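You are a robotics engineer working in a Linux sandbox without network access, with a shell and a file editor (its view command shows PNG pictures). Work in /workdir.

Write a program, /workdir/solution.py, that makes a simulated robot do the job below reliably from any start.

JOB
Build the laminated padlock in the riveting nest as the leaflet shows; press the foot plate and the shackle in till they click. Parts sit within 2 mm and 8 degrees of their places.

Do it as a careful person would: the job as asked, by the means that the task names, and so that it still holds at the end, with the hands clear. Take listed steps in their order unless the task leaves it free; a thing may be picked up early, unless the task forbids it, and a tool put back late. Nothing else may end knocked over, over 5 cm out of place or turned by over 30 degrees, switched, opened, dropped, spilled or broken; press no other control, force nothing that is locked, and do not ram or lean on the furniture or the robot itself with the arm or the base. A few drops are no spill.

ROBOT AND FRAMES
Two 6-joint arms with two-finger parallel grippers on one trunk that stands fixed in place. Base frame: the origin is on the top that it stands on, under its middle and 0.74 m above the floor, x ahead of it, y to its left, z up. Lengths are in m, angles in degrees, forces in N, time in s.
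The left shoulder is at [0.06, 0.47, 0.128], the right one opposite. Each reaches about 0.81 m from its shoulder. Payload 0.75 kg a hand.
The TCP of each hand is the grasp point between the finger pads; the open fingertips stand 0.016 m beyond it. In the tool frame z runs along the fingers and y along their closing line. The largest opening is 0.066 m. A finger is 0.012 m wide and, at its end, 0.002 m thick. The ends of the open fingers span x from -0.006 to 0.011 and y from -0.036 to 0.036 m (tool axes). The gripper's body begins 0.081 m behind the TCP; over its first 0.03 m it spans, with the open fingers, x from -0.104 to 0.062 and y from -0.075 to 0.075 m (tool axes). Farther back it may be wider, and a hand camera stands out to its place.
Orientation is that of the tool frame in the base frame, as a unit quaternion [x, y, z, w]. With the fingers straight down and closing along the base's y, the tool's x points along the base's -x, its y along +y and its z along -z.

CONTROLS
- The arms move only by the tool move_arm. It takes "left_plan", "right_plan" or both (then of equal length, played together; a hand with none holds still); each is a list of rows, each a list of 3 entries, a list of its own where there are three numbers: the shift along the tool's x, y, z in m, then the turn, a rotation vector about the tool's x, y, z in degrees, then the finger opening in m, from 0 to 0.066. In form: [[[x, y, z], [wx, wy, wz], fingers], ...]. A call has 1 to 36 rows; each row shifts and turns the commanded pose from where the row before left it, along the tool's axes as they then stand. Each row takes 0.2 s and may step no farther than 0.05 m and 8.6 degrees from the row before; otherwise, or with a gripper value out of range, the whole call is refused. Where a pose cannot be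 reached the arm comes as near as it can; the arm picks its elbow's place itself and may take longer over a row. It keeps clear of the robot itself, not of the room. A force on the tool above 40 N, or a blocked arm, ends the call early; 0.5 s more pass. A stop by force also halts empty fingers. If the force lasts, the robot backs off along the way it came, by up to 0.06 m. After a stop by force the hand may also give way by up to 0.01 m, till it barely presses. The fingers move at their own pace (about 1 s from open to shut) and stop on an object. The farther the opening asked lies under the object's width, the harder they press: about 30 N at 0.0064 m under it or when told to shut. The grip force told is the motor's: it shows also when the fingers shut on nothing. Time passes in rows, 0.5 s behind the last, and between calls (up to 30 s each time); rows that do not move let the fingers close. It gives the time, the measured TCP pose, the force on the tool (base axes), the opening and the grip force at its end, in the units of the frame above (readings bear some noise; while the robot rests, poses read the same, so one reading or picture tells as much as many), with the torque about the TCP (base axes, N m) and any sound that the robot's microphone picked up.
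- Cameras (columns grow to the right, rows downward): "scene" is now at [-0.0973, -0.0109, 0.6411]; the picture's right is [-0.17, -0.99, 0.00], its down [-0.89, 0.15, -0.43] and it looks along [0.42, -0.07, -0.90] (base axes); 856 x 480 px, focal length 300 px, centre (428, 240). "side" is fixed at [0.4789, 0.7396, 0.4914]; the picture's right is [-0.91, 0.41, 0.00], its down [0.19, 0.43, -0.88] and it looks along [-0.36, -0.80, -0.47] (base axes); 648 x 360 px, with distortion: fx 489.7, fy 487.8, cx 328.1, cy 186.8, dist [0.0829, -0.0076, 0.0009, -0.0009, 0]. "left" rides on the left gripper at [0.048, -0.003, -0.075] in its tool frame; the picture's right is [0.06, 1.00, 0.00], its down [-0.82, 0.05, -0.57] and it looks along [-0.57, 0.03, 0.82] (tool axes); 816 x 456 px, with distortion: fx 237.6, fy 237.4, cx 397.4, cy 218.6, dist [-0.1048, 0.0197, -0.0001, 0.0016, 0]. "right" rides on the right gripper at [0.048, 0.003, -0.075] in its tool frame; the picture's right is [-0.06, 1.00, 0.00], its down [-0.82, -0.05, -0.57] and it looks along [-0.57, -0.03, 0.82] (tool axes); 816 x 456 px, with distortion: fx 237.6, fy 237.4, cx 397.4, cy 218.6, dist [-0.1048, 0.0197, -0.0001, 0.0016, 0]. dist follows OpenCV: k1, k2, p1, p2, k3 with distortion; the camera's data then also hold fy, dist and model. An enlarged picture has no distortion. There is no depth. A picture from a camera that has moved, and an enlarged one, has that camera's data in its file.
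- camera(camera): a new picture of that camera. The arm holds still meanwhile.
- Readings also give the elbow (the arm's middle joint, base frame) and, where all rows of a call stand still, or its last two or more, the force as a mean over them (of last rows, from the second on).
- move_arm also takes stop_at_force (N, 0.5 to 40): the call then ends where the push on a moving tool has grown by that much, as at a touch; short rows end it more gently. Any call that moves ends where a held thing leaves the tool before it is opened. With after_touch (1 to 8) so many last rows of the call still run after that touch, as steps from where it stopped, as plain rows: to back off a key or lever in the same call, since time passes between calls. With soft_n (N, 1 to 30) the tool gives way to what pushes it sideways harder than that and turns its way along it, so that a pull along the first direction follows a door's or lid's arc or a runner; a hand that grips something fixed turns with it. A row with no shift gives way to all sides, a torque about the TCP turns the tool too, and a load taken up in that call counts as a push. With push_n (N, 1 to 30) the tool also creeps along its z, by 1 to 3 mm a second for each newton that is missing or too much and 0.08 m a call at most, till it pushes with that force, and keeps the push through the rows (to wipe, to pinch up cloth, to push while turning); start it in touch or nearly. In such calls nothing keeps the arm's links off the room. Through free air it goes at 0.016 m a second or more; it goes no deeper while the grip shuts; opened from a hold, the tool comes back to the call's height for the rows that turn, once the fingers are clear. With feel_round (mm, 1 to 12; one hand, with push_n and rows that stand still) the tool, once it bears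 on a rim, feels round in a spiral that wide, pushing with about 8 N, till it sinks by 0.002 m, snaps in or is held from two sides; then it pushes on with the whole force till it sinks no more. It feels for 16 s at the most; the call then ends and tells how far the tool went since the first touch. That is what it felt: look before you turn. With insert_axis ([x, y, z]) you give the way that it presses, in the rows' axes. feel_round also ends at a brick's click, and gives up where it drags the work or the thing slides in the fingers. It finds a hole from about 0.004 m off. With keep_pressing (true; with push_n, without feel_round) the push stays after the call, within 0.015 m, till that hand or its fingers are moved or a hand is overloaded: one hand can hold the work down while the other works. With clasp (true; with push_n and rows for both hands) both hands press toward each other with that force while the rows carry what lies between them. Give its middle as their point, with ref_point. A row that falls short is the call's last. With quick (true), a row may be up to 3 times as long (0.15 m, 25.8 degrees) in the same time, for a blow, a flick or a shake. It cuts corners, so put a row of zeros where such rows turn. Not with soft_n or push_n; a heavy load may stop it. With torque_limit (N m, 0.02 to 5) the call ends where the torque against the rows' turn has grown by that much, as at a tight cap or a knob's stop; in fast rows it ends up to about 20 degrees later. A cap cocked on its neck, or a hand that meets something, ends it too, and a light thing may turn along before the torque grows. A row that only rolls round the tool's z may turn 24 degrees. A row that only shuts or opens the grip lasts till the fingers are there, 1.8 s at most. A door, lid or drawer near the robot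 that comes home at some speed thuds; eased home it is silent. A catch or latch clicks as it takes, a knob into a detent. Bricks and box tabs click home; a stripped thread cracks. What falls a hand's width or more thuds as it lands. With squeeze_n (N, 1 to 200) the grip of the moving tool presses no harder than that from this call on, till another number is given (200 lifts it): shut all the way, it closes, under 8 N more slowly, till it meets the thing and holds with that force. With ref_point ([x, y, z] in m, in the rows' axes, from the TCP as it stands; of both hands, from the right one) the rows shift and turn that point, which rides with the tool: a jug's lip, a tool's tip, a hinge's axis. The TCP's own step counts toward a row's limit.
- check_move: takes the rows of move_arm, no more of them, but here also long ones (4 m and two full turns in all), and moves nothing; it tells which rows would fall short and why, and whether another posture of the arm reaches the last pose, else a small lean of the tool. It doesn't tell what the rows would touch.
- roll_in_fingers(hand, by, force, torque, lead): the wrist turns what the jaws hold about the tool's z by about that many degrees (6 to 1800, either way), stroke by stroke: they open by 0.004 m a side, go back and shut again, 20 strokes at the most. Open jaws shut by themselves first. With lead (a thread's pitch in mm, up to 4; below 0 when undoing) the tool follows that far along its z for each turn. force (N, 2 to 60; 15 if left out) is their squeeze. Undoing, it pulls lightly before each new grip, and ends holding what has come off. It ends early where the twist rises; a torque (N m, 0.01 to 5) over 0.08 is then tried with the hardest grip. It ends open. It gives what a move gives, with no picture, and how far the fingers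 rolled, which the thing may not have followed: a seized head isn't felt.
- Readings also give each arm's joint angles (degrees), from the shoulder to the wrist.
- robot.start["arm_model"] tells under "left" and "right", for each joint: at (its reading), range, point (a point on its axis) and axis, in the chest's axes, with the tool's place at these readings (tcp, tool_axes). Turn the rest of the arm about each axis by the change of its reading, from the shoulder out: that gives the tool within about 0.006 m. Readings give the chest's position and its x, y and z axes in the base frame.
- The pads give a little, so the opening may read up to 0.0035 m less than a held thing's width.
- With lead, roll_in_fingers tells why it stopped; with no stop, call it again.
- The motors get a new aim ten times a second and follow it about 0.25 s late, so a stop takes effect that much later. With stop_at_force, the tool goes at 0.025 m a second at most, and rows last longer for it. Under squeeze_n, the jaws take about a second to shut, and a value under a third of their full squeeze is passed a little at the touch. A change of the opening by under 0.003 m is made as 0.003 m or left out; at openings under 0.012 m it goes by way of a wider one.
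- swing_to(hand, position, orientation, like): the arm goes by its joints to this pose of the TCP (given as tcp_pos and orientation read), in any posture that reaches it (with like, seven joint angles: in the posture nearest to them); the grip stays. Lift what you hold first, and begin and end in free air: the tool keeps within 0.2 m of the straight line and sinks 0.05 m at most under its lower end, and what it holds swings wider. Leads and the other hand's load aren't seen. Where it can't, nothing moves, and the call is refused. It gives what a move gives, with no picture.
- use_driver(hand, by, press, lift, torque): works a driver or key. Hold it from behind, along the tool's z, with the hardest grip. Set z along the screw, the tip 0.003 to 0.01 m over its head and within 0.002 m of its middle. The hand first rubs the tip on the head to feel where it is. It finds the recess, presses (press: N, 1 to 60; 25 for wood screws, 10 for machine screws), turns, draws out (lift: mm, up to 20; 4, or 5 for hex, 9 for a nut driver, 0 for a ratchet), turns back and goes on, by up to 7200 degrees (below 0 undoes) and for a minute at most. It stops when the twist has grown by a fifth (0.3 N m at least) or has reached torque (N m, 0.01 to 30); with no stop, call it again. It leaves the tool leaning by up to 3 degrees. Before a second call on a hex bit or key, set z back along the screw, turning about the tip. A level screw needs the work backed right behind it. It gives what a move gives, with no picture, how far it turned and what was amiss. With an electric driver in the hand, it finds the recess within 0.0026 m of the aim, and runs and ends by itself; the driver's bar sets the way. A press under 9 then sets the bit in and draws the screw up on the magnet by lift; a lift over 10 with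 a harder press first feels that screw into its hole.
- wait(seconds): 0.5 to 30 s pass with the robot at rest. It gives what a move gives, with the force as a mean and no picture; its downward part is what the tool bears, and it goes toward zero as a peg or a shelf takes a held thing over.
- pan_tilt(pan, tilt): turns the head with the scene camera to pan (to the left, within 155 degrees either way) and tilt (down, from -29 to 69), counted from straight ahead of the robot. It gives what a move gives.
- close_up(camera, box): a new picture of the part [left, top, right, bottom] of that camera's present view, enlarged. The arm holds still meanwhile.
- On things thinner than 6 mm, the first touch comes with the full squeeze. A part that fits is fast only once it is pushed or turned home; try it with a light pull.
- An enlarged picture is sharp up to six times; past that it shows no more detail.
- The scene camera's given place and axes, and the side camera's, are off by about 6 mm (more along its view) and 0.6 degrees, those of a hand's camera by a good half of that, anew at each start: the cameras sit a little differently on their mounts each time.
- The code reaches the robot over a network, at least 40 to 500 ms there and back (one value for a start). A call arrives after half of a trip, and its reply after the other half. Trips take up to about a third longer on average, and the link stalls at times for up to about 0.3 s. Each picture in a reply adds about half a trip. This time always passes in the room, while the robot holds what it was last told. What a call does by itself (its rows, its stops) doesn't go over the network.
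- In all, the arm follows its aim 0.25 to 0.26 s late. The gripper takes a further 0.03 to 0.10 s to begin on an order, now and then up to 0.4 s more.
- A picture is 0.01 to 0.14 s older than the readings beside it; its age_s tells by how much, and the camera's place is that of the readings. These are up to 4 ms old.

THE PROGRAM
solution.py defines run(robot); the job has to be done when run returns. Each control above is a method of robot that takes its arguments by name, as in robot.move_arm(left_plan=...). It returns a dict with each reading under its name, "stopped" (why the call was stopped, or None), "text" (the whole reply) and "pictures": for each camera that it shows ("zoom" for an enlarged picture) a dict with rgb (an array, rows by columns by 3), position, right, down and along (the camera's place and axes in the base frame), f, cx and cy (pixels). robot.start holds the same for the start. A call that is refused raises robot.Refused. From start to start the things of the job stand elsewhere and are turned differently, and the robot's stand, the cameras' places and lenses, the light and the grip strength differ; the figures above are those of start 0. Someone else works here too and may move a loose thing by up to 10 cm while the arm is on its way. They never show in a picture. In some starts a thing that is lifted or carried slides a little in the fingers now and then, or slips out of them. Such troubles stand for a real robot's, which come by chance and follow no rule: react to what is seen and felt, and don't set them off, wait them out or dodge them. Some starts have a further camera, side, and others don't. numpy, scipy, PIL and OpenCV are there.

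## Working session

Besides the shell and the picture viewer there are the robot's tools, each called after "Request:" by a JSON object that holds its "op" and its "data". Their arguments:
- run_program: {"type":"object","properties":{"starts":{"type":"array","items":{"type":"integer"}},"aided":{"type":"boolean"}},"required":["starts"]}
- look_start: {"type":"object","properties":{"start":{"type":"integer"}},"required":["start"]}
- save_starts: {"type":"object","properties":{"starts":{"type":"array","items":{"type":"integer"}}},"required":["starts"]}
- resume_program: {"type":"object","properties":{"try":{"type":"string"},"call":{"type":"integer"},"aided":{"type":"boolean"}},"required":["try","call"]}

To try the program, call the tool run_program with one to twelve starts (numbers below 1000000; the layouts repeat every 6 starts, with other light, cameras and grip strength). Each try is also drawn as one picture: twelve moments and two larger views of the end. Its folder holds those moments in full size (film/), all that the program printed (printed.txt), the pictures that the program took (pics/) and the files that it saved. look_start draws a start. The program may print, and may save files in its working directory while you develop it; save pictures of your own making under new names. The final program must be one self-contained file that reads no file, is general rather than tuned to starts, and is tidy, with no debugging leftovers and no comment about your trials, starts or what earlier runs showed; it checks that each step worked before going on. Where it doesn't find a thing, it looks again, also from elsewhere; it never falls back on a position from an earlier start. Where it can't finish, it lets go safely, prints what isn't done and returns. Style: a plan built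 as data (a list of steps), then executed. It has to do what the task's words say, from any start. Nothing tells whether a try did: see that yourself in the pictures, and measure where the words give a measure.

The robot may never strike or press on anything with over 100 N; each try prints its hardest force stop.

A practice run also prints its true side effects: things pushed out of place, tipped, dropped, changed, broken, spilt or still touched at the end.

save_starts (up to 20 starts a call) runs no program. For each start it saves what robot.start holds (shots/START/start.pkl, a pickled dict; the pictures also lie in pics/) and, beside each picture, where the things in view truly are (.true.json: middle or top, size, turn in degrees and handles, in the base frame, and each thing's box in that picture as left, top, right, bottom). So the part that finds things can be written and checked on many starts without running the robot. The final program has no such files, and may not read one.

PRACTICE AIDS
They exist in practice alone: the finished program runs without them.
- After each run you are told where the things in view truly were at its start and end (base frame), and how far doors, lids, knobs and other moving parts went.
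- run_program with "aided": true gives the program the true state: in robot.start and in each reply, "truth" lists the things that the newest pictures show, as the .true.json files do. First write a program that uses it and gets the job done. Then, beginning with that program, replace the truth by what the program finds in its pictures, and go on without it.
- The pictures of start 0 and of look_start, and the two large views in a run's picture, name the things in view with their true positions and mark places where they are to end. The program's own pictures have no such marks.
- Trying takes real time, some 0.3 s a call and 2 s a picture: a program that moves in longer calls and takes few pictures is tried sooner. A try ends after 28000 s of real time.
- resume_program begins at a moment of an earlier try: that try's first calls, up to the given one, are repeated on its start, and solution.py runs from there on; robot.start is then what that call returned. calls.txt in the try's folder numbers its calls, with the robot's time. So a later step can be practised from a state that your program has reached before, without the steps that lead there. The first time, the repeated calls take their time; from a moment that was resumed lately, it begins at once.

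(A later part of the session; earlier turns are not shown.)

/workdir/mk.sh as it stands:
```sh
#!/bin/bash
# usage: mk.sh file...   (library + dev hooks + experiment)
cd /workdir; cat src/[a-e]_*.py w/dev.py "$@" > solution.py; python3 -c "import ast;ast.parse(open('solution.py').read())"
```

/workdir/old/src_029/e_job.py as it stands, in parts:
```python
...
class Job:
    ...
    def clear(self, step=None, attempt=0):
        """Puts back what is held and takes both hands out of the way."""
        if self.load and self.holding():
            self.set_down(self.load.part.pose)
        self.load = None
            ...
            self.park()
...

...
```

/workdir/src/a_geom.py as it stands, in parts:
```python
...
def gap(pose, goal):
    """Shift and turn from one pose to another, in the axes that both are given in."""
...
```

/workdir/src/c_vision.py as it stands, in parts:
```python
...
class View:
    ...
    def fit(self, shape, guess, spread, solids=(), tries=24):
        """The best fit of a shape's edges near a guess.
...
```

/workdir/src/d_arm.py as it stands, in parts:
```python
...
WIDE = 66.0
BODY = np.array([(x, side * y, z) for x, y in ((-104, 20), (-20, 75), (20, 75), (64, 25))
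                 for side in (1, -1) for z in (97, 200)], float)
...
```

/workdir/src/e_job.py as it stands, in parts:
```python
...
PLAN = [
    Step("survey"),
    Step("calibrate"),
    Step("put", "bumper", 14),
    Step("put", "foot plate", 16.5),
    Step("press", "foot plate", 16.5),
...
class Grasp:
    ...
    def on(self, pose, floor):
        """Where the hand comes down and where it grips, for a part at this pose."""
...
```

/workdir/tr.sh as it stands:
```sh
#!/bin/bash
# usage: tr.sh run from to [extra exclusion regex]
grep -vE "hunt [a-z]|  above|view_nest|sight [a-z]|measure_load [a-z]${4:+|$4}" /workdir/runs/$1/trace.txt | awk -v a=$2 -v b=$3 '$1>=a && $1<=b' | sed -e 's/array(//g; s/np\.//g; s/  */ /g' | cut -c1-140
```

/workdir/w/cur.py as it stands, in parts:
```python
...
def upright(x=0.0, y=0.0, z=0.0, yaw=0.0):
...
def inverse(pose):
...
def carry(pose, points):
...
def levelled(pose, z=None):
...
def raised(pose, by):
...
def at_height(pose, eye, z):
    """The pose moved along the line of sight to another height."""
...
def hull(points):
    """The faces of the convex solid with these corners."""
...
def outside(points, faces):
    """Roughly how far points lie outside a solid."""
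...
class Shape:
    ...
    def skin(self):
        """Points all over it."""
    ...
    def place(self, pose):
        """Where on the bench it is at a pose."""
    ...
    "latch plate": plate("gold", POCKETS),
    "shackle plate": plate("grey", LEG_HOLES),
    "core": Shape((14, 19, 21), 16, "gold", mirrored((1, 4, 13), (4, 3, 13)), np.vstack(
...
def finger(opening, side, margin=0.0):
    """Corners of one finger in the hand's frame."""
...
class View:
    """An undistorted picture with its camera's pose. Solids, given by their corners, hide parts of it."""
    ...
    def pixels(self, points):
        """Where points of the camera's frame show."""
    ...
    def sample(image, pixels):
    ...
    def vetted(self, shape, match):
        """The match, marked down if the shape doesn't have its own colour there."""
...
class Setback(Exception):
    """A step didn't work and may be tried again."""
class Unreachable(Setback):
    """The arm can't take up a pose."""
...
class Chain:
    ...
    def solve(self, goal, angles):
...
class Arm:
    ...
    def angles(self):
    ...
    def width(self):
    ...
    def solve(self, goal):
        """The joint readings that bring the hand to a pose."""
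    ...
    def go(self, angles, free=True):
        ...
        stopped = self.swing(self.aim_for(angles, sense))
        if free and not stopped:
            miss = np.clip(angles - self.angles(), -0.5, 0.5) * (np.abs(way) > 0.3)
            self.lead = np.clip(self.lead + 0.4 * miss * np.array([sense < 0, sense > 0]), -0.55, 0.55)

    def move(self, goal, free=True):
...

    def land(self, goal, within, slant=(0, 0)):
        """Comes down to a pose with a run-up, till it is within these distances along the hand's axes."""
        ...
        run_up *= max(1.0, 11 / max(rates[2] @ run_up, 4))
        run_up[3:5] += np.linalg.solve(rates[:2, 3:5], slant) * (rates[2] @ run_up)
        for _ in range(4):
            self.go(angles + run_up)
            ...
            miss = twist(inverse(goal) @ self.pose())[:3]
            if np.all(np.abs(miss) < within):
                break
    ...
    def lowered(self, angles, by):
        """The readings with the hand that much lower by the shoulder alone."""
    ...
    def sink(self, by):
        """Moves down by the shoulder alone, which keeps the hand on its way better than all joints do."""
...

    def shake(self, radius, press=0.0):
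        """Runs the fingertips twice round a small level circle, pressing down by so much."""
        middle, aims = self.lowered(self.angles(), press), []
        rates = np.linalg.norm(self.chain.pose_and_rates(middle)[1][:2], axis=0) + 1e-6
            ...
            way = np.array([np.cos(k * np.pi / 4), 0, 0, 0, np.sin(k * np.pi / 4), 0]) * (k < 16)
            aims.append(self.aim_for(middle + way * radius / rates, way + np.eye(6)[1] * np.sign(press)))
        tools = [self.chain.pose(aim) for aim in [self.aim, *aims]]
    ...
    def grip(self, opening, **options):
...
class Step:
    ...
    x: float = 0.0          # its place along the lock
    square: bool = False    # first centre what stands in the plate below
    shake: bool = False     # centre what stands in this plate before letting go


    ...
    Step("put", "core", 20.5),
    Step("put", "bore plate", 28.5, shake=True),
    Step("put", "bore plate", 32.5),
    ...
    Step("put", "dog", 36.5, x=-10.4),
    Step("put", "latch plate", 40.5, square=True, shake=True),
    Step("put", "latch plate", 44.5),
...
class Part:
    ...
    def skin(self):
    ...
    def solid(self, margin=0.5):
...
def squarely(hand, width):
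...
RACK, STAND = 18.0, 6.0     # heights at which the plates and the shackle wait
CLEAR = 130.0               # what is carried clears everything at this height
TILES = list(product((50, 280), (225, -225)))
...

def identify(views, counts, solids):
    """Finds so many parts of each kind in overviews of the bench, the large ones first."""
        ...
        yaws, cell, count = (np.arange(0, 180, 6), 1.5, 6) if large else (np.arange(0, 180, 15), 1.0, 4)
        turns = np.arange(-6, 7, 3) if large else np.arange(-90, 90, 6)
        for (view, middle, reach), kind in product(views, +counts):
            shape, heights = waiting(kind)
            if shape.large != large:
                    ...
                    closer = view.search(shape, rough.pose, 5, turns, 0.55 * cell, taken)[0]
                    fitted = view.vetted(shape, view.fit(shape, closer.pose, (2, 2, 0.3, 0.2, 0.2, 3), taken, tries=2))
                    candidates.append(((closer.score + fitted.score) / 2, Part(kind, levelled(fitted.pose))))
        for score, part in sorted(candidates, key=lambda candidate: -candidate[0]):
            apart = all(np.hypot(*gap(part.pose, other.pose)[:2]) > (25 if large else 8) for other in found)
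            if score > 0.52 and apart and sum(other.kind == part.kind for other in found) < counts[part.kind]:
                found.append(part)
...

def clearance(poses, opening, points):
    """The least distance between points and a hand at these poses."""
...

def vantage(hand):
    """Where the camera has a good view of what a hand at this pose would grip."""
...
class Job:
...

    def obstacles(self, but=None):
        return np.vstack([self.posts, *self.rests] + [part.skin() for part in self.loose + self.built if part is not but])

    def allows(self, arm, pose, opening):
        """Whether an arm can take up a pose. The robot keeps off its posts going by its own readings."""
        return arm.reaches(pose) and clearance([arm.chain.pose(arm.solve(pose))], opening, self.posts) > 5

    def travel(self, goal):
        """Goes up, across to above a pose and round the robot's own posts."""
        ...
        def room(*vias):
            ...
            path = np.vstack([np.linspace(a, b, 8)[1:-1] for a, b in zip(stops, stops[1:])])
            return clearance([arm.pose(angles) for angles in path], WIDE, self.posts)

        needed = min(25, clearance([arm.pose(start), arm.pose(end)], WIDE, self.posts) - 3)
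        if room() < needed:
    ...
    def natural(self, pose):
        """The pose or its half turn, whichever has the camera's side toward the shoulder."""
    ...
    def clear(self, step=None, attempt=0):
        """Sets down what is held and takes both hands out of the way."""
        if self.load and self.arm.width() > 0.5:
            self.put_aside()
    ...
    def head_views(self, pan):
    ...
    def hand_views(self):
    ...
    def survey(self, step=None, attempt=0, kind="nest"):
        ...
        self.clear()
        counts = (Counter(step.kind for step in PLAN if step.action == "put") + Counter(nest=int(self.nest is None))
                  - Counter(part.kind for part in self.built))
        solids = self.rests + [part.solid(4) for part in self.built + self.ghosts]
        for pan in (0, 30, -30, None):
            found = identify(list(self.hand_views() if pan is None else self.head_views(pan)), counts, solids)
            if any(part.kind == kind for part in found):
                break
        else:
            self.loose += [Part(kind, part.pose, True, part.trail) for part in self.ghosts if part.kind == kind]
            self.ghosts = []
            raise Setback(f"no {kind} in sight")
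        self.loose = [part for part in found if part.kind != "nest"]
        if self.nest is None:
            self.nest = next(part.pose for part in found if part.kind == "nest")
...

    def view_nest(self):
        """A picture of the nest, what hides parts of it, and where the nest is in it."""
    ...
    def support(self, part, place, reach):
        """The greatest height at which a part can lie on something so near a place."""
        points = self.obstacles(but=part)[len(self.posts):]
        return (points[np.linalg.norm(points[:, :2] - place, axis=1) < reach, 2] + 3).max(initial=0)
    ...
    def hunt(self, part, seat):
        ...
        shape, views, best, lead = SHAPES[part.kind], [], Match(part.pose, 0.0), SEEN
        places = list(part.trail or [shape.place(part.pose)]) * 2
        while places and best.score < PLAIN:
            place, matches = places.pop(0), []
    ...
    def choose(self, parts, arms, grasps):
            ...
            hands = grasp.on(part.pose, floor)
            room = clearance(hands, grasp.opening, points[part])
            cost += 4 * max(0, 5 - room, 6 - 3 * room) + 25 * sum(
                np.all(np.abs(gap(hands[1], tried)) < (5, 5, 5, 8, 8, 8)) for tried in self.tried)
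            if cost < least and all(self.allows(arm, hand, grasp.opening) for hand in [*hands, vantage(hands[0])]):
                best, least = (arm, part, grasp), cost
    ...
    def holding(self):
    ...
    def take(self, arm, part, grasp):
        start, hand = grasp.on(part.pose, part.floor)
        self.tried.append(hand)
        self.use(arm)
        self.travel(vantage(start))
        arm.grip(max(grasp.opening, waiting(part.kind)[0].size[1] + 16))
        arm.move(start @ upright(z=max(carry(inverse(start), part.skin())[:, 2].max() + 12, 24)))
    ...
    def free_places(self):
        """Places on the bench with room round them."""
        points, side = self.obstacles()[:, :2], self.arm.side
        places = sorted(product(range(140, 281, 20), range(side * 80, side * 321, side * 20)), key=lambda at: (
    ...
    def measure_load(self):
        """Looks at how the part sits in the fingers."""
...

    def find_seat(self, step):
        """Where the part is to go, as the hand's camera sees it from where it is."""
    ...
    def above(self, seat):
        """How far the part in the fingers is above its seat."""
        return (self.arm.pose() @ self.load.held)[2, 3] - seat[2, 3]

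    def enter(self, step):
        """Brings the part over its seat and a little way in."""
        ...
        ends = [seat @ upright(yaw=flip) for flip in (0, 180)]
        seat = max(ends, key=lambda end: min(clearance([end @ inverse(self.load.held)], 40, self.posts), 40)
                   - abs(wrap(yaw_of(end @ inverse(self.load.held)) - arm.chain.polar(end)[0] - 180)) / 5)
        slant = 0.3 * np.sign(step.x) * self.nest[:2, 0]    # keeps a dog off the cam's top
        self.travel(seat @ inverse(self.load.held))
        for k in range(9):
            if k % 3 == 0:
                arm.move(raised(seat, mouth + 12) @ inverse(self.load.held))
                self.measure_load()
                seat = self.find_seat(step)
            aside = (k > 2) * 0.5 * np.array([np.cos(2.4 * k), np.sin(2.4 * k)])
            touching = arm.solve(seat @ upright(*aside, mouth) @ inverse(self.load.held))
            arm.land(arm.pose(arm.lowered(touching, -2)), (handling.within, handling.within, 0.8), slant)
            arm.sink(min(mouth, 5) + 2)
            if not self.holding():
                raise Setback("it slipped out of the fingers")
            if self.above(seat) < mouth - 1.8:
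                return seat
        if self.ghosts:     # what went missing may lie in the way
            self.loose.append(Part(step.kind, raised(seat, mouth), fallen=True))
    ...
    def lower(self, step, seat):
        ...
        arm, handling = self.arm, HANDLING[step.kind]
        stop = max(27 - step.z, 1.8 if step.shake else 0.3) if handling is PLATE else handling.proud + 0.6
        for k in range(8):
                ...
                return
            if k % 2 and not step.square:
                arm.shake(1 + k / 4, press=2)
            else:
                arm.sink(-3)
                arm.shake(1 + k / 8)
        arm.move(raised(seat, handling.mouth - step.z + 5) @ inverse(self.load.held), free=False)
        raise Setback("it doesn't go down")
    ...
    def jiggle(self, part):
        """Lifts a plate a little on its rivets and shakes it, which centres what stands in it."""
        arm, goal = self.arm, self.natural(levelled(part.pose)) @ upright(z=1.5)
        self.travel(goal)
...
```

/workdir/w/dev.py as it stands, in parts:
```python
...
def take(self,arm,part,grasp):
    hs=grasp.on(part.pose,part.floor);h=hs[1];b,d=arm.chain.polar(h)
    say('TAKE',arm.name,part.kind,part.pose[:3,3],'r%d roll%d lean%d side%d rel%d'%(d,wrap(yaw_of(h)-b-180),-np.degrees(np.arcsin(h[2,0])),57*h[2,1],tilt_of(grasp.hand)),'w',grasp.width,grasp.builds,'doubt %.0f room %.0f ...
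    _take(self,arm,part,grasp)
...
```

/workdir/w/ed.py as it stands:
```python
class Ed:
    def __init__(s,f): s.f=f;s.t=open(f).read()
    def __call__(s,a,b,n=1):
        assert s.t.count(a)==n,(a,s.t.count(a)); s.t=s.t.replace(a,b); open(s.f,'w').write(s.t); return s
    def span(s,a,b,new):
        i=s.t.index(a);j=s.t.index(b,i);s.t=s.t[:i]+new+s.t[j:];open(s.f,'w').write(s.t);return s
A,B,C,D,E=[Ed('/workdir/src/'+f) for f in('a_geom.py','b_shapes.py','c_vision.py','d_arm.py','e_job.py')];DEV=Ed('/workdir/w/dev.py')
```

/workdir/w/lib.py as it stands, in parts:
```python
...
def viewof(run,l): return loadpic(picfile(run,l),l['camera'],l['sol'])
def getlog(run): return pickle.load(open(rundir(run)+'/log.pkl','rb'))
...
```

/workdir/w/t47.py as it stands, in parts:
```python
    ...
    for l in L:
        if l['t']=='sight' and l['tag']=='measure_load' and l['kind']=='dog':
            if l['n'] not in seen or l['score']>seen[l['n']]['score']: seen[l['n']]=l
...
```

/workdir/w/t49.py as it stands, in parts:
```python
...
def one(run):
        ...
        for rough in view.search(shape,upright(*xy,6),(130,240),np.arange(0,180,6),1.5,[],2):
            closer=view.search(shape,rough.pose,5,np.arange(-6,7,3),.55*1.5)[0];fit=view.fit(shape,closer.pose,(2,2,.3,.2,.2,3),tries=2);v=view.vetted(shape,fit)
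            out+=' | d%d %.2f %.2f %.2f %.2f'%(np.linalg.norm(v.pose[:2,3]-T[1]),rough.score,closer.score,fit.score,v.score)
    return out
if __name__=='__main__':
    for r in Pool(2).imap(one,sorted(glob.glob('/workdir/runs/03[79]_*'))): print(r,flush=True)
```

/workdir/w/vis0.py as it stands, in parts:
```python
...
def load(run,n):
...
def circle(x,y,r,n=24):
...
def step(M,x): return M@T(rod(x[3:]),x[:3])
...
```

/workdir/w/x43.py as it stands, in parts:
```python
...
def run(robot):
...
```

View /workdir/w/m.png

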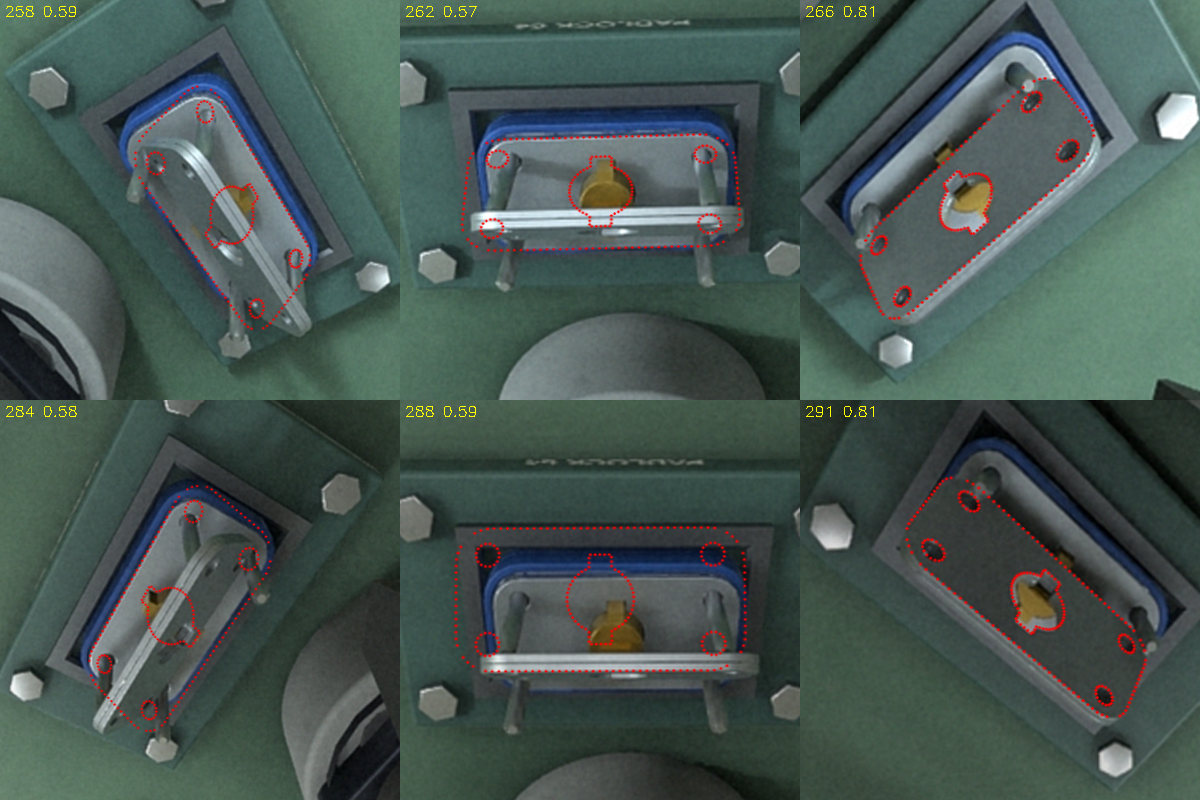

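```bash
cd /workdir/w && cat > t51.py <<'EOF'
from lib import *
from multiprocessing import Pool
K=[0.0]
def edge_offsets(self, pixels, normals, reach):
    steps = np.arange(-reach - 1, reach + 2)
    line = pixels[:, None] + normals[:, None] * steps[:, None]
    left,middle,right=(self.sample(self.tone, line + k * normals[:, None, ::-1] * (1, -1)) for k in (-2, 0, 2))
    tone=left+middle+right
    slope = np.linalg.norm(tone[:, 2:] - tone[:, :-2], axis=2) / 6
    askew=np.linalg.norm(left-right,axis=2)[:,2:-2]/4
    before, here, after = slope[:, :-2], slope[:, 1:-1], slope[:, 2:]
    peaks = np.sqrt(here) * (here > before) * (here >= after)
    best = np.argmax(peaks * np.exp(-0.5 * (steps[2:-2] / (0.6 * reach)) ** 2), axis=1)
    a, b, c, peak,t = (values[np.arange(len(best)), best] for values in (before, here, after, peaks,askew))
    offset = steps[2:-2][best] + np.clip(0.5 * (a - c) / np.minimum(a - 2 * b + c, -1e-6), -0.5, 0.5)
    return offset, (peak > 0) * b ** 2 / (b ** 2 + 0.1 ** 2)/(1+(K[0]*t/(b+.03))**4)
View.edge_offsets=edge_offsets
def one(run):
    L=getlog(run)['log'];best={};out=[];rng=np.random.default_rng(0)
    for l in L:
        if l['t']!='sight' or l['kind']=='fingers': continue
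        if l['tag'] in('inspect','sight','measure_load','find_seat','view_nest'):
            k=(l['n'],l['kind'] if 'bore' not in l['kind'] and 'shackle p' not in l['kind'] else 'p',l['tag'])
            if k not in best or l['score']>best[k]['score']: best[k]=l
    items=[l for l in best.values() if l['tag']!='view_nest' or rng.random()<.2]
    sw=[l for l in L if l['t']=='sight' and l['tag']=='sweep' and l['score']>.5];items+=[sw[i] for i in rng.permutation(len(sw))[:60]]
    for l in items:
        v=viewof(run,l);v.strict=l['tag']=='sweep';s=[]
        for K[0] in (0,2,3): s.append(v.fit(SHAPES[l['kind']],l['pose'],np.array(l['spread'])/3,tries=3).score)
        out.append((run.split('/')[-1],l['n'],l['tag'],l['kind'],l['score'],*s))
    return out
if __name__=='__main__':
    R=sum(Pool(2).map(one,sorted(glob.glob('/workdir/runs/039_*'))+['/workdir/runs/037_start39']),[]);pickle.dump(R,open('t51.pkl','wb'))
    for key in sorted({r[2:4] for r in R}):
        A=np.array([r[4:] for r in R if r[2:4]==key]);print('%-13s %-14s %3d'%(*key,len(A)),*[np.percentile(A[:,i],[0,10,50,90]) for i in (1,2,3)])
EOF
time python3 t51.py
```

```text
find_seat     bore plate      13 [0.73 0.76 0.8  0.83] [0.64 0.67 0.72 0.76] [0.59 0.62 0.69 0.73]
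find_seat     bumper          14 [0.68 0.75 0.76 0.85] [0.66 0.7  0.74 0.84] [0.62 0.64 0.71 0.82]
find_seat     latch plate     34 [0.66 0.7  0.76 0.82] [0.56 0.62 0.7  0.77] [0.5  0.56 0.66 0.73]
inspect       bore plate      69 [0.18 0.48 0.86 0.89] [0.14 0.39 0.79 0.83] [0.12 0.35 0.74 0.79]
inspect       bumper          13 [0.87 0.89 0.92 0.95] [0.86 0.88 0.92 0.94] [0.86 0.88 0.91 0.93]
inspect       cam             11 [0.75 0.75 0.78 0.82] [0.65 0.66 0.69 0.78] [0.6  0.62 0.64 0.74]
inspect       core            13 [0.63 0.75 0.79 0.83] [0.48 0.61 0.67 0.71] [0.4  0.54 0.6  0.64]
inspect       dog             23 [0.48 0.54 0.78 0.87] [0.35 0.42 0.62 0.75] [0.29 0.37 0.57 0.69]
inspect       foot plate      13 [0.82 0.84 0.86 0.88] [0.75 0.78 0.79 0.81] [0.71 0.73 0.75 0.76]
inspect       latch plate     31 [0.79 0.8  0.84 0.86] [0.69 0.7  0.75 0.79] [0.64 0.65 0.69 0.74]
inspect       shackle         10 [0.75 0.78 0.87 0.91] [0.73 0.75 0.85 0.89] [0.7  0.7  0.82 0.85]
inspect       shackle plate   20 [0.74 0.75 0.78 0.85] [0.67 0.69 0.72 0.81] [0.63 0.65 0.68 0.78]
measure_load  bore plate      77 [0.78 0.79 0.82 0.85] [0.74 0.77 0.79 0.82] [0.72 0.75 0.77 0.79]
measure_load  bumper          13 [0.81 0.84 0.87 0.89] [0.8  0.83 0.87 0.89] [0.79 0.82 0.86 0.88]
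measure_load  cam             12 [0.84 0.84 0.85 0.88] [0.75 0.76 0.79 0.82] [0.71 0.72 0.75 0.78]
measure_load  core            13 [0.84 0.85 0.89 0.9 ] [0.78 0.8  0.83 0.85] [0.76 0.76 0.8  0.82]
measure_load  dog             22 [0.92 0.96 0.98 0.99] [0.89 0.93 0.96 0.99] [0.86 0.9  0.94 0.98]
measure_load  foot plate      14 [0.82 0.82 0.84 0.85] [0.77 0.78 0.79 0.8 ] [0.75 0.75 0.76 0.77]
measure_load  latch plate     39 [0.79 0.8  0.83 0.85] [0.75 0.76 0.78 0.82] [0.72 0.73 0.75 0.79]
measure_load  shackle         10 [0.91 0.92 0.95 0.96] [0.88 0.9  0.94 0.95] [0.85 0.86 0.91 0.92]
measure_load  shackle plate   20 [0.78 0.79 0.82 0.83] [0.73 0.75 0.78 0.79] [0.69 0.71 0.74 0.76]
sight         bore plate     159 [0.44 0.81 0.92 0.95] [0.31 0.79 0.91 0.95] [0.27 0.77 0.89 0.93]
sight         bumper          34 [0.16 0.92 0.95 0.96] [0.15 0.92 0.95 0.96] [0.14 0.92 0.94 0.96]
sight         cam             22 [0.79 0.8  0.85 0.87] [0.79 0.79 0.84 0.86] [0.75 0.78 0.82 0.85]
sight         core            26 [0.74 0.79 0.83 0.86] [0.66 0.73 0.77 0.81] [0.62 0.68 0.74 0.79]
sight         dog             58 [0.64 0.69 0.82 0.88] [0.59 0.67 0.8  0.87] [0.56 0.64 0.78 0.84]
sight         foot plate      28 [0.14 0.84 0.88 0.91] [0.11 0.8  0.84 0.87] [0.09 0.77 0.83 0.86]
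sight         latch plate     82 [0.8  0.83 0.87 0.92] [0.78 0.82 0.86 0.9 ] [0.76 0.78 0.84 0.88]
sight         shackle          1 [0.83 0.83 0.83 0.83] [0.8 0.8 0.8 0.8] [0.76 0.76 0.76 0.76]
sight         shackle plate   41 [0.47 0.8  0.85 0.88] [0.4  0.77 0.81 0.83] [0.37 0.74 0.77 0.8 ]
sight         stand           19 [0.82 0.87 0.9  0.93] [0.79 0.83 0.86 0.9 ] [0.76 0.79 0.84 0.87]
sweep         bore plate     120 [0.   0.47 0.55 0.66] [0.   0.37 0.46 0.63] [0.   0.33 0.42 0.59]
sweep         dog            179 [0.37 0.52 0.62 0.83] [0.18 0.42 0.54 0.74] [0.09 0.37 0.5  0.69]
sweep         shackle          1 [0.59 0.59 0.59 0.59] [0.52 0.52 0.52 0.52] [0.48 0.48 0.48 0.48]
view_nest     nest            93 [0.57 0.83 0.89 0.92] [0.51 0.8  0.86 0.9 ] [0.46 0.74 0.82 0.86]
real	1m35.265s
user	2m35.011s
sys	0m2.784s
```

```bash
cd /workdir && python3 - <<'EOF'
import glob,re
import numpy as np
for f in sorted(glob.glob('runs/*/trace.txt')):
    T=open(f).read().split('\n');kind=None;out=[];steps=0
    if any('DROP' in t for t in T): continue
    last=''
    for t in T:
        if ' STEP ' in t: kind=t.split()[2]+t.split()[4][:4];steps+=1
        if ' TAKE ' in t: n0=int(t.split()[0])
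        if 'measure_load (' in t:
            v=np.array([float(x) for x in re.findall(r'-?\d+\.\d*(?:e[+-]\d+)?',t.split('(',1)[1])][:6])
            if np.abs(v[:3]).max()>1.9 or np.abs(v[3:]).max()>4: out.append('%s(%.0f,%.0f,%.1f p%.0f)'%(kind,v[0],v[1],v[2],v[4]))
        if 'left the tool' in t and last!=(kind,n0): out.append('%s DROP+%d'%(kind,int(t.split()[0])-n0));last=(kind,n0)
    if steps>8 and out: print(f.split('/')[1],' '.join(out[:7]))
EOF
```

```text
033_start18 6bore DROP+15 10latc DROP+15 15latc DROP+19
033_start23 9bore DROP+14 9bore DROP+21
033_start24 6bore DROP+14
033_start27 11cam(2,-0,0.7 p-1)
033_start28 3foot DROP+13
035_start30 8bore(0,0,-2.0 p-0) 15latc DROP+14 17shac DROP+12 17shac DROP+12
035_start33 3foot(0,4,-0.1 p-0)
037_start36 8bore DROP+13 15latc DROP+12
037_start37 17shac DROP+16
037_start39 5bore DROP+13 8bore DROP+13 9bore DROP+15 9bore DROP+12
037_start41 8bore DROP+17 9bore DROP+13 10latc DROP+13 18shac(0,0,-2.5 p0)
037_start46 14latc DROP+11 14latc DROP+12 15latc DROP+11
037_start47 3foot DROP+11 6bore DROP+21 10latc(-3,0,-0.8 p-0) 15latc(-2,0,-2.5 p-0) 16shac DROP+13
039_start51 2bump(-1,0,4.4 p0)
039_start58 2bump DROP+13 8bore(0,0,-2.6 p-0) 8bore DROP+18 9bore DROP+38
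```

```bash
cd /workdir && grep -E "STEP (5|6|8|9|10) " runs/037_start39/trace.txt runs/037_start41/trace.txt; cat > w/x44.py <<'EOF'

RESUME[0]=('037_start39',5);LAST[0]=8
_init2=Job.__init__
def init2(self,robot):
    _init2(self,robot)
    for p in self.loose+self.built: p.trail=()
    for a in self.arms: a.origin=a.angles()
Job.__init__=init2
PLATE.grasps[:0]=squarely(upright(z=-4), 32)
for g in PLATE.grasps[:2]: g.doubt=-30
_lower=Job.lower
def lower(self,step,seat):
    if HANDLING[step.kind] is not PLATE: return _lower(self,step,seat)
    self.arm.move(raised(seat,max(27-step.z,0.3)+5)@inverse(self.load.held),free=False)
Job.lower=lower
def hunt(self,*a): raise RuntimeError('dropped')
Job.hunt=hunt
EOF
./mk.sh w/x44.py
```

```text
runs/037_start39/trace.txt:128 STEP 5 put bore plate 20.5 t=175 cpu=35
runs/037_start39/trace.txt:196 STEP 6 put bore plate 24.5 t=315 cpu=121
runs/037_start39/trace.txt:259 STEP 8 put bore plate 28.5 t=384 cpu=126
runs/037_start39/trace.txt:564 STEP 9 put bore plate 32.5 t=890 cpu=411
runs/037_start41/trace.txt:132 STEP 5 put bore plate 20.5 t=217 cpu=125
runs/037_start41/trace.txt:163 STEP 6 put bore plate 24.5 t=248 cpu=128
runs/037_start41/trace.txt:229 STEP 8 put bore plate 28.5 t=314 cpu=134
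runs/037_start41/trace.txt:311 STEP 9 put bore plate 32.5 t=480 cpu=227
runs/037_start41/trace.txt:376 STEP 10 put latch plate 36.5 t=610 cpu=351
```

Request:
{"op": "resume_program", "data": {"try": "037_start39", "call": 128}}

```text
start 39: the program ran to its end; ended at 204 s after 23 calls; force stops 0; side effects: none; picture: runs/041_start39/film.png
truly, at the start (base frame, m): padlock bumper middle [0.082, -0.101, 0.006], turned -102.0 degrees; bore plate middle [0.325, 0.225, 0.02], turned -2.0 degrees; bore plate middle [0.32, 0.164, 0.02], turned -7.0 degrees; bore plate middle [0.315, 0.102, 0.02], turned -4.0 degrees; bore plate middle [0.31, 0.04, 0.02], turned -8.0 degrees; latch plate middle [0.072, 0.332, 0.02], turned 0.0 degrees; latch plate middle [0.069, 0.27, 0.02], turned -5.0 degrees; latch plate middle [0.066, 0.208, 0.02], turned -2.0 degrees; shackle plate middle [0.063, 0.146, 0.02], turned -6.0 degrees; shackle plate middle [0.06, 0.084, 0.02], turned 0.0 degrees; padlock core middle [0.234, -0.131, 0.011], turned -106.0 degrees; padlock cam middle [0.272, -0.147, 0.006], turned -55.0 degrees; locking dog middle [0.114, -0.248, 0.006], turned -97.0 degrees; locking dog middle [0.155, -0.39, 0.006], turned -50.0 degrees; riveted foot plate middle [0.097, -0.315, 0.022], turned -62.0 degrees; padlock shackle middle [0.265, -0.286, 0.043], turned -112.0 degrees
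truly, at the end (base frame, m): padlock bumper middle [0.195, -0.005, 0.02], turned -90.0 degrees; bore plate middle [0.325, 0.226, 0.02], turned -2.0 degrees; bore plate middle [0.32, 0.164, 0.02], turned -7.0 degrees; bore plate middle [0.315, 0.102, 0.02], turned -4.0 degrees; bore plate middle [0.31, 0.04, 0.02], turned -8.0 degrees; latch plate middle [0.072, 0.332, 0.02], turned 0.0 degrees; latch plate middle [0.069, 0.27, 0.02], turned -5.0 degrees; latch plate middle [0.066, 0.208, 0.02], turned -2.0 degrees; shackle plate middle [0.063, 0.146, 0.02], turned -6.0 degrees; shackle plate middle [0.06, 0.084, 0.02], turned 0.0 degrees; padlock core middle [0.234, -0.131, 0.011], turned -106.0 degrees; padlock cam middle [0.272, -0.147, 0.006], turned -55.0 degrees; locking dog middle [0.114, -0.248, 0.006], turned -97.0 degrees; locking dog middle [0.155, -0.39, 0.006], turned -50.0 degrees; riveted foot plate middle [0.195, -0.005, 0.038], turned -90.0 degrees; padlock shackle middle [0.265, -0.286, 0.043], turned -112.0 degrees
restored clock 175.5 175.5
STOPPED 144 stopped (left hand): the held thing left the tool; the commanded pose is now the measured one
put bore plate: it slipped out of the fingers
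py", line 1070, in perform
    return getattr(self, step.action)(step, attempt)
           ~~~~~~~~~~~~~~~~~~~~~~~~~~^^^^^^^^^^^^^^^
  File "solution.py", line 1542, in put
    self.fetch(step)
    ~~~~~~~~~~^^^^^^
  File "solution.py", line 1408, in fetch
    self.hunt(part, self.seat(step))
    ~~~~~~~~~^^^^^^^^^^^^^^^^^^^^^^^
  File "solution.py", line 1704, in hunt
    def hunt(self,*a): raise RuntimeError('dropped')
                       ^^^^^^^^^^^^^^^^^^^^^^^^^^^^^
RuntimeError: dropped
```

```bash
cd /workdir && ./tr.sh 041_start39 128 150 "confirm|survey" | head -12; ./tr.sh 039_start51 55 84 "confirm|survey" | head -30; ./tr.sh 039_start53 225 252 "confirm|survey" | head -30;  ./tr.sh 039_start54 30 50 "confirm|survey" | head -8; ./tr.sh 039_start56 60 80 "confirm|survey" | head -8
```

```text
128 STEP 5 put bore plate 20.5 t=175 cpu=0
133 sight ('bore plate', '0.79', [328.5, 230.8, 18.2]), False_)
133 TAKE left bore plate [328.5 230.8 18.2] r359 roll40 lean0 side0 rel0 w 32 True doubt -30 room 2
137 sight ('bore plate', '0.88', [328.2, 230. , 18.1]), False_)
140 land [-0.5 -0.1 0. ]
144 STOPPED stopped (left hand): the held thing left the tool; the commanded pose is now the measured one
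145 SETBACK it slipped out of the fingers
61 land [-0.4 0.4 0.4]
65 shake ((1.0,), {})
67 shake ((1.25,), {'press': 2})
70 shake ((1.25,), {})
72 shake ((1.75,), {'press': 2})
75 shake ((1.5,), {})
77 shake ((2.25,), {'press': 2})
80 shake ((1.75,), {})
82 shake ((2.75,), {'press': 2})
83 SETBACK it doesn't go down
226 measure_load ([-0.5, 0.1, -0.4, -0.1, -0.2, -0.3]), 31.0)
229 land [0.2 0.3 0.2]
233 shake ((1.0,), {})
235 shake ((1.25,), {'press': 2})
238 shake ((1.25,), {})
240 shake ((1.75,), {'press': 2})
243 shake ((1.5,), {})
245 shake ((2.25,), {'press': 2})
248 shake ((1.75,), {})
250 shake ((2.75,), {'press': 2})
251 SETBACK it doesn't go down
30 calibrate nest 0.85 [-0.3 -0.3 -0.2 0.3 -0.1 -0. ]
30 calibrate [[ 1.5, 0.2, 0.3, -5.3, 0.2, -2.7, 0.5, 0.1, 0.3, 0. , -0.1, -0.1, -0.8, 3.3, 0.9]), [ 1.1, 0.3, -0.1, -3.5, -0.1, -1.8, 0.4, 0
30 STEP 2 put bumper 14 t=66 cpu=34
34 sight ('bumper', '0.96', [195.9, 234.8, 0. ]), False_)
34 TAKE left bumper [195.9 234.8 0. ] r271 roll-41 lean0 side0 rel0 w 37 True doubt 0 room 36
38 sight ('bumper', '0.10', [195.9, 234.8, 0. ]), False_)
38 SETBACK it can't be made out from close by
62 sight ('foot plate', '0.90', [350.8, 299.4, -0.5]), False_)
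62 TAKE left foot plate [350.8 299.4 -0.5] r337 roll19 lean0 side0 rel0 w 58.4 True doubt 0 room 57
66 sight ('foot plate', '0.08', [350.8, 299.4, -0.5]), False_)
66 SETBACK it can't be made out from close by
```

```bash
cd /workdir && f(){ awk -v a=$2 -v b=$3 '$1>=a && $1<=b' runs/$1/trace.txt | grep -vE "sight [a-z]|measure_load [a-z]|shake|confirm" | uniq | sed -e 's/array(//g; s/np\.//g; s/  */ /g' | cut -c1-120; }; f 039_start51 33 72; echo; f 039_start53 205 243;  grep -E "inspect core" runs/039_*/trace.txt | sed -e 's/  */ /g' | cut -c10-90; cd w; python3 zm.py 4 400 30 039_start53:$(grep "inspect core" ../runs/039_start53/trace.txt | head -1 | cut -d' ' -f1) 039_start53:227 039_start48:$(grep "inspect core" ../runs/039_start48/trace.txt | head -1 | cut -d' ' -f1) 039_start51:$(grep "view_nest" ../runs/039_start51/trace.txt | head -1 | cut -d' ' -f1)
```

```text
34 sight ('bumper', '0.92', [ 87.6, -107.2, 0.5]), False_)
34 TAKE left bumper [ 87.6 -107.2 0.5] r577 roll-14 lean0 side0 rel0 w 37 True doubt 0 room 22
38 sight ('bumper', '0.93', [ 86.8, -107.1, 0.3]), False_)
47 land [ 0.5 0.5 -1.1]
54 measure_load ([-1. , 0.1, 4.4, 0.1, 0.1, -0.1]), 36.7)
55 view_nest nest 0.89 [-0.3 1.1 0.3 -0. 0. -0.1]
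61 land [-0.4 0.4 0.4]
62 above [ 0.1 0.4 2.9 -0.1 -0. -0.1]
63 above [-0. 0.4 2.9 -0.1 -0. -0.2]
65 above [-1.5 -0.8 6.1 -0.4 0.5 -0.1]
66 above [-1. 0.2 3. -0.1 0.4 -0.1]
67 above [-0.9 0.2 2.9 -0.1 0.2 -0.2]
68 above [-0.8 0.2 2.9 -0.1 0.2 -0.1]
70 above [-1.8 -0.4 5.7 -0.3 0.6 -0.1]
71 above [-0.8 -0.5 3. -0.2 0.2 -0.1]
72 above [-1. -0.4 3. -0.1 0.1 -0.4]

209 sight ('bore plate', '0.81', [ 36.3, -174.8, 18.5]), False_)
209 TAKE right bore plate [ 36.3 -174.8 18.5] r296 roll79 lean0 side0 rel0 w 32 True doubt 0 room 7
213 sight ('bore plate', '0.90', [ 36.8, -174.9, 18.2]), False_)
218 land [0.1 0. 0.3]
226 measure_load ([-0.5, 0.1, -0.4, -0.1, -0.2, -0.3]), 31.0)
227 view_nest nest 0.88 [ 0.1 -0.3 0.5 0. -0. -0. ]
229 land [0.2 0.3 0.2]
230 above [-0.3 0.1 25.7 0.5 0.7 -0.1]
231 above [ 0.7 -0.3 6.9 0.3 -0.4 -0.2]
233 above [ 0.9 -0.5 7.8 0.4 -0.5 -0.1]
234 above [ 0.9 -0.7 7. -0. -0.5 -0.1]
235 above [ 1. -0.8 7. -0.1 -0.5 -0. ]
236 above [ 0.9 -0.9 7.1 -0.1 -0.5 -0. ]
238 above [ 0.9 -0.8 8.5 0.1 -0.7 -0. ]
239 above [ 0.9 -0.7 6.8 -0.2 -0.5 -0. ]
240 above [ 1. -0.8 6.8 -0.1 -0.4 -0. ]
241 above [ 0.9 -0.8 6.6 -0.2 -0.5 -0. ]
243 above [ 0.9 -0.5 7.2 -0.2 -0.5 -0.2]
start48/trace.txt:215 inspect core 0.79 [-0.6 0.2 0. -0.1 -0.6 0.1]
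start49/trace.txt:204 inspect core 0.78 [-0.2 0. 0.8 0.1 -0. 0.4]
start50/trace.txt:209 inspect core 0.83 [-0.4 -0. 1.1 0.2 -0.2 -0.3]
start51/trace.txt:277 inspect core 0.77 [ 0.6 -0.1 2.1 0.4 0.9 0.1]
start52/trace.txt:207 inspect core 0.74 [-0.3 -0.2 1.4 0.7 -0.3 -0. ]
start53/trace.txt:204 inspect core 0.78 [-0.8 0.3 0.4 -0.3 -0.8 0.1]
start54/trace.txt:222 inspect core 0.79 [-0.5 0. 1. 0.3 -0.5 0.1]
start55/trace.txt:203 inspect core 0.79 [-0.4 -0.1 1.8 0.5 -0.2 0.1]
start56/trace.txt:222 inspect core 0.77 [-0.2 0.1 0.3 -0.2 -0. -0.2]
start57/trace.txt:224 inspect core 0.84 [-0.1 -0.1 0.3 0.1 -0.1 0.2]
start58/trace.txt:220 inspect core 0.75 [-0.4 0.2 0.8 -0.3 -0.4 0.2]
start59/trace.txt:200 inspect core 0.79 [-0.6 0. 1. 0.3 -0.6 0.1]
```

View /workdir/w/m.png

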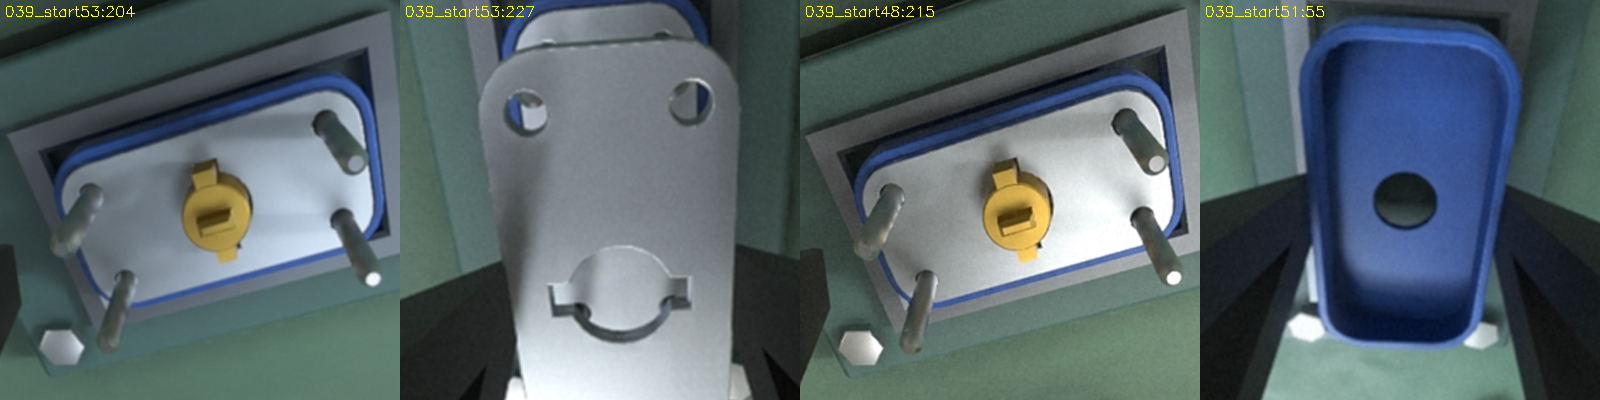

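```bash
cd /workdir && python3 - <<'EOF'
import glob,collections
S=collections.defaultdict(list)
for f in sorted(glob.glob('runs/03[3579]*/trace.txt')):
    c=collections.Counter();i=None;seen=[]
    for t in open(f):
        if ' STEP ' in t: i=int(t.split()[2]);seen.append(i)
        if '  shake' in t: c[i]+=1
    for i in seen: S[i].append(min(c[i],9))
for i in sorted(S):
    if any(S[i]): print(i,''.join(map(str,S[i])))
EOF
```

```text
2 000000000000000000000000000000801000000
3 000000000000000000000000000010000000000
5 000000000008000000000000000000000000000
8 4222842264182422227424466614429424104
9 0000001000100100000000000000101000100
10 00000000100000000000000000000000000
14 4223223232229222229322292242222
15 000000000000201010001000000000
16 0000000000041001000000000001
17 0001000000080000000000010000
18 000000000080000000000000000
```

```bash
cd /workdir && rm -rf old/src_039 && cp -r src old/src_039 && cd w && cat > e2.py <<'EOF'
from ed import *
# entry is checked by camera; no slant
E.span('''        slant = 0.3 * np.sign(step.x)''','''        if self.ghosts:''','''        self.travel(seat @ inverse(self.load.held))
        for k in range(7):
            arm.move(raised(seat, mouth + 12) @ inverse(self.load.held))
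            self.measure_load()
            seat = self.find_seat(step)
            aside = (k > 1) * 0.5 * np.array([np.cos(2.4 * k), np.sin(2.4 * k)])
            touching = arm.solve(seat @ upright(*aside, mouth) @ inverse(self.load.held))
            arm.land(arm.pose(arm.lowered(touching, -2)), (handling.within, handling.within, 0.8))
            arm.sink(min(mouth, 5) + 2.5)
            if self.above(self.find_seat(step)) < mouth - 2:    # the joints give, so only the camera can tell
                return seat
''')
E('''        """How far the part in the fingers is above its seat."""
''','''        """How far the part in the fingers is above its seat."""
        if not self.holding():
            raise Setback("it slipped out of the fingers")
''')
D('within, slant=(0, 0)):','within):')
D('''        run_up[3:5] += np.linalg.solve(rates[:2, 3:5], slant) * (rates[2] @ run_up)
''','')
E('''            if k % 2 and not step.square:
                arm.shake(1 + k / 4, press=2)
            else:
                arm.sink(-3)
                arm.shake(1 + k / 8)
''','''            arm.sink(-3)
            arm.shake(1 + k / 8)
''')
D('''    def shake(self, radius, press=0.0):
        """Runs the fingertips twice round a small level circle, pressing down by so much."""
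        middle, aims = self.lowered(self.angles(), press), []''','''    def shake(self, radius):
        """Runs the fingertips twice round a small level circle."""
        middle, aims = self.angles(), []''')
D('way + np.eye(6)[1] * np.sign(press)))','way))')
E('Step("put", "bore plate", 28.5, shake=True)','Step("put", "bore plate", 28.5, square=True)')
E('square=True, shake=True','square=True')
E('''    square: bool = False    # first centre what stands in the plate below
    shake: bool = False     # centre what stands in this plate before letting go
''','''    square: bool = False    # what stands up through it is centred, by the plate below and then by this one
''')
E('step.shake','step.square',2)
E('''self.natural(levelled(part.pose)) @ upright(z=1.5)''','''self.natural(levelled(part.pose, max(part.pose[2, 3] + 1.5, WALL)))''')
E('max(27 - step.z,','max(WALL - step.z,')
E('''CLEAR = 130.0 ''','''WALL = 27.0                 # the fingertips clear the bumper's wall at this height
CLEAR = 130.0 ''')
# a lost grip is opened, never carried off
E('if self.load and self.arm.width() > 0.5:','if self.load and self.holding():')
# a stop in free air ends the attempt
D('''        if free and not stopped:
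''','''        if free and stopped:
            raise Setback("the hand was stopped on its way")
        if free:
''')
# room for the hand's body
E.span('def clearance(poses, opening, points):','def vantage','''def clearance(poses, points, opening=None):
    """The least distance between points and a hand at these poses; without an opening, its body alone."""
    solids = [BODY] + [finger(opening, side) for side in (1, -1) if opening]
    return min(outside(carry(inverse(pose), points), hull(solid)).min() for pose in poses for solid in solids)


''')
E('clearance([arm.chain.pose(arm.solve(pose))], opening, self.posts)','clearance([arm.chain.pose(arm.solve(pose))], self.posts, opening)')
E('for angles in path], WIDE, self.posts)','for angles in path], self.posts, WIDE)')
E('arm.pose(end)], WIDE, self.posts)','arm.pose(end)], self.posts, WIDE)')
E('inverse(self.load.held)], 40, self.posts)','inverse(self.load.held)], self.posts, 40)')
E('''    def obstacles(self, but=None):
        return np.vstack([self.posts, *self.rests] + [part.skin() for part in self.loose + self.built if part is not but])
''','''    def obstacles(self, but=None):
        return np.vstack(self.rests + [part.skin() for part in self.loose + self.built if part is not but])
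''')
E('self.obstacles(but=part)[len(self.posts):]','self.obstacles(but=part)')
E('''            room = clearance(hands, grasp.opening, points[part])
            cost += 4 * max(0, 5 - room, 6 - 3 * room) + 25 * sum(
                np.all(np.abs(gap(hands[1], tried)) < (5, 5, 5, 8, 8, 8)) for tried in self.tried)
''','''            room = clearance(hands, np.vstack([self.posts, points[part]]), grasp.opening)
            cost += (4 * max(0, 5 - room, 6 - 3 * room) + 1.5 * max(0, 25 - clearance(hands, points[part]))
                     + 25 * sum(np.all(np.abs(gap(hands[1], tried)) < (5, 5, 5, 8, 8, 8)) for tried in self.tried))
''')
E('''        start, hand = grasp.on(part.pose, part.floor)
        arm.grip(grasp.opening)
''','''        start, hand = grasp.on(part.pose, part.floor)
        if clearance([start, hand], self.obstacles(but=part)) < 3:
            raise Unreachable("there is no room for the hand")
        arm.grip(grasp.opening)
''')
E('points, side = self.obstacles()[:, :2], self.arm.side','points, side = np.vstack([self.posts, self.obstacles()])[:, :2], self.arm.side')
# survey
E('''        for pan in (0, 30, -30, None):
            found = identify(list(self.hand_views() if pan is None else self.head_views(pan)), counts, solids)
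            if any(part.kind == kind for part in found):
                break
''','''        for pan in (0, 30, -30, None):
            seen = identify(list(self.hand_views() if pan is None else self.head_views(pan)), counts, solids)
            found = max(found, seen, key=lambda parts: (kind in kinds(parts), len(parts)))
            if kind in kinds(found) and (kinds(found) == counts or kind != "nest" or pan in (-30, None)):
                break
''')
E('''        solids = self.rests + [part.solid(4) for part in self.built + self.ghosts]
''','''        found, solids = [], self.rests + [part.solid(4) for part in self.built + self.ghosts]
''')
E('''        counts = (Counter(step.kind for step in PLAN if step.action == "put") + Counter(nest=int(self.nest is None))
                  - Counter(part.kind for part in self.built))
''','''        counts = (kinds(step for step in PLAN if step.action == "put") + Counter(nest=int(self.nest is None))
                  - kinds(self.built))
''')
E('''        self.loose = [part for part in found if part.kind != "nest"]
''','''        unseen = [part for part in self.loose if part.kind not in kinds(found)]
        self.loose = [part for part in found if part.kind != "nest"] + unseen
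''')
E('''def identify(views''','''def kinds(parts):
    return Counter(part.kind for part in parts)


def identify(views''')
E('and sum(other.kind == part.kind for other in found) < counts[part.kind]','and kinds(found)[part.kind] < counts[part.kind]')
E('''                    fitted = view.vetted(shape, view.fit(shape, closer.pose, (2, 2, 0.3, 0.2, 0.2, 3), taken, tries=2))
                    candidates.append(((closer.score + fitted.score) / 2, Part(kind, levelled(fitted.pose))))
''','''                    fitted = view.vetted(shape, view.fit(shape, closer.pose, spread, taken, tries=3))
                    pose = levelled(at_height(fitted.pose, view.camera[:3, 3], heights[0]))
                    candidates.append(((closer.score + fitted.score) / 2, Part(kind, pose)))
''')
E('''        turns = np.arange(-6, 7, 3) if large else np.arange(-90, 90, 6)
''','''        turns = np.arange(-6, 7, 3) if large else np.arange(-90, 90, 6)
        spread = (4, 4, 6, 0.6, 0.6, 3) if large else (2, 2, 0.3, 0.2, 0.2, 3)
''')
E('''        places = list(part.trail or [shape.place(part.pose)]) * 2
''','''        places = list(part.trail) * 2 if len(part.trail) > 1 else [shape.place(part.pose)] * 4
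''')
DEV("clearance(hs,grasp.opening,self.obstacles(part))","clearance(hs,self.obstacles(part),grasp.opening)")
DEV("'doubt %.0f room %.0f'%(grasp.doubt,","'doubt %.0f body %.0f room %.0f'%(grasp.doubt,clearance(hs,self.obstacles(part)),")
EOF
python3 e2.py && sed -i 's/(2,2,.3,.2,.2,3),tries=2/(4,4,6,.6,.6,3),tries=3/' t49.py && python3 t49.py | tail -12 && python3 t40.py 039_
```

```text
039_start48 | d0 0.62 0.75 0.90 0.90 | d28 0.28 0.21 0.40 0.40
039_start49 | d6 0.53 0.67 0.88 0.88 | d21 0.27 0.27 0.49 0.49
039_start50 | d3 0.64 0.76 0.93 0.93 | d35 0.35 0.34 0.39 0.39
039_start51 | d12 0.53 0.55 0.58 0.58 | d34 0.23 0.19 0.34 0.34
039_start52 | d5 0.72 0.77 0.92 0.92 | d31 0.30 0.24 0.40 0.40
039_start53 | d10 0.64 0.67 0.84 0.84 | d23 0.30 0.26 0.32 0.32
039_start54 | d7 0.63 0.74 0.88 0.88 | d21 0.28 0.21 0.37 0.37
039_start55 | d4 0.56 0.72 0.90 0.90 | d17 0.26 0.28 0.44 0.44
039_start56 | d4 0.67 0.73 0.90 0.90 | d27 0.37 0.37 0.39 0.39
039_start57 | d9 0.55 0.70 0.88 0.88 | d38 0.24 0.21 0.37 0.37
039_start58 | d6 0.69 0.72 0.91 0.91 | d21 0.33 0.28 0.33 0.33
039_start59 | d6 0.64 0.70 0.90 0.90 | d36 0.27 0.22 0.40 0.40
039_start48 49s missing {} bad []
039_start49 50s missing {} bad []
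039_start50 48s missing {} bad []
039_start51 41s missing {} bad []
039_start52 41s missing {} bad []
039_start53 45s missing {} bad []
039_start54 41s missing {} bad []
039_start55 45s missing {} bad []
039_start56 44s missing {} bad []
039_start57 43s missing {} bad []
039_start58 48s missing {} bad []
039_start59 43s missing {} bad []
```

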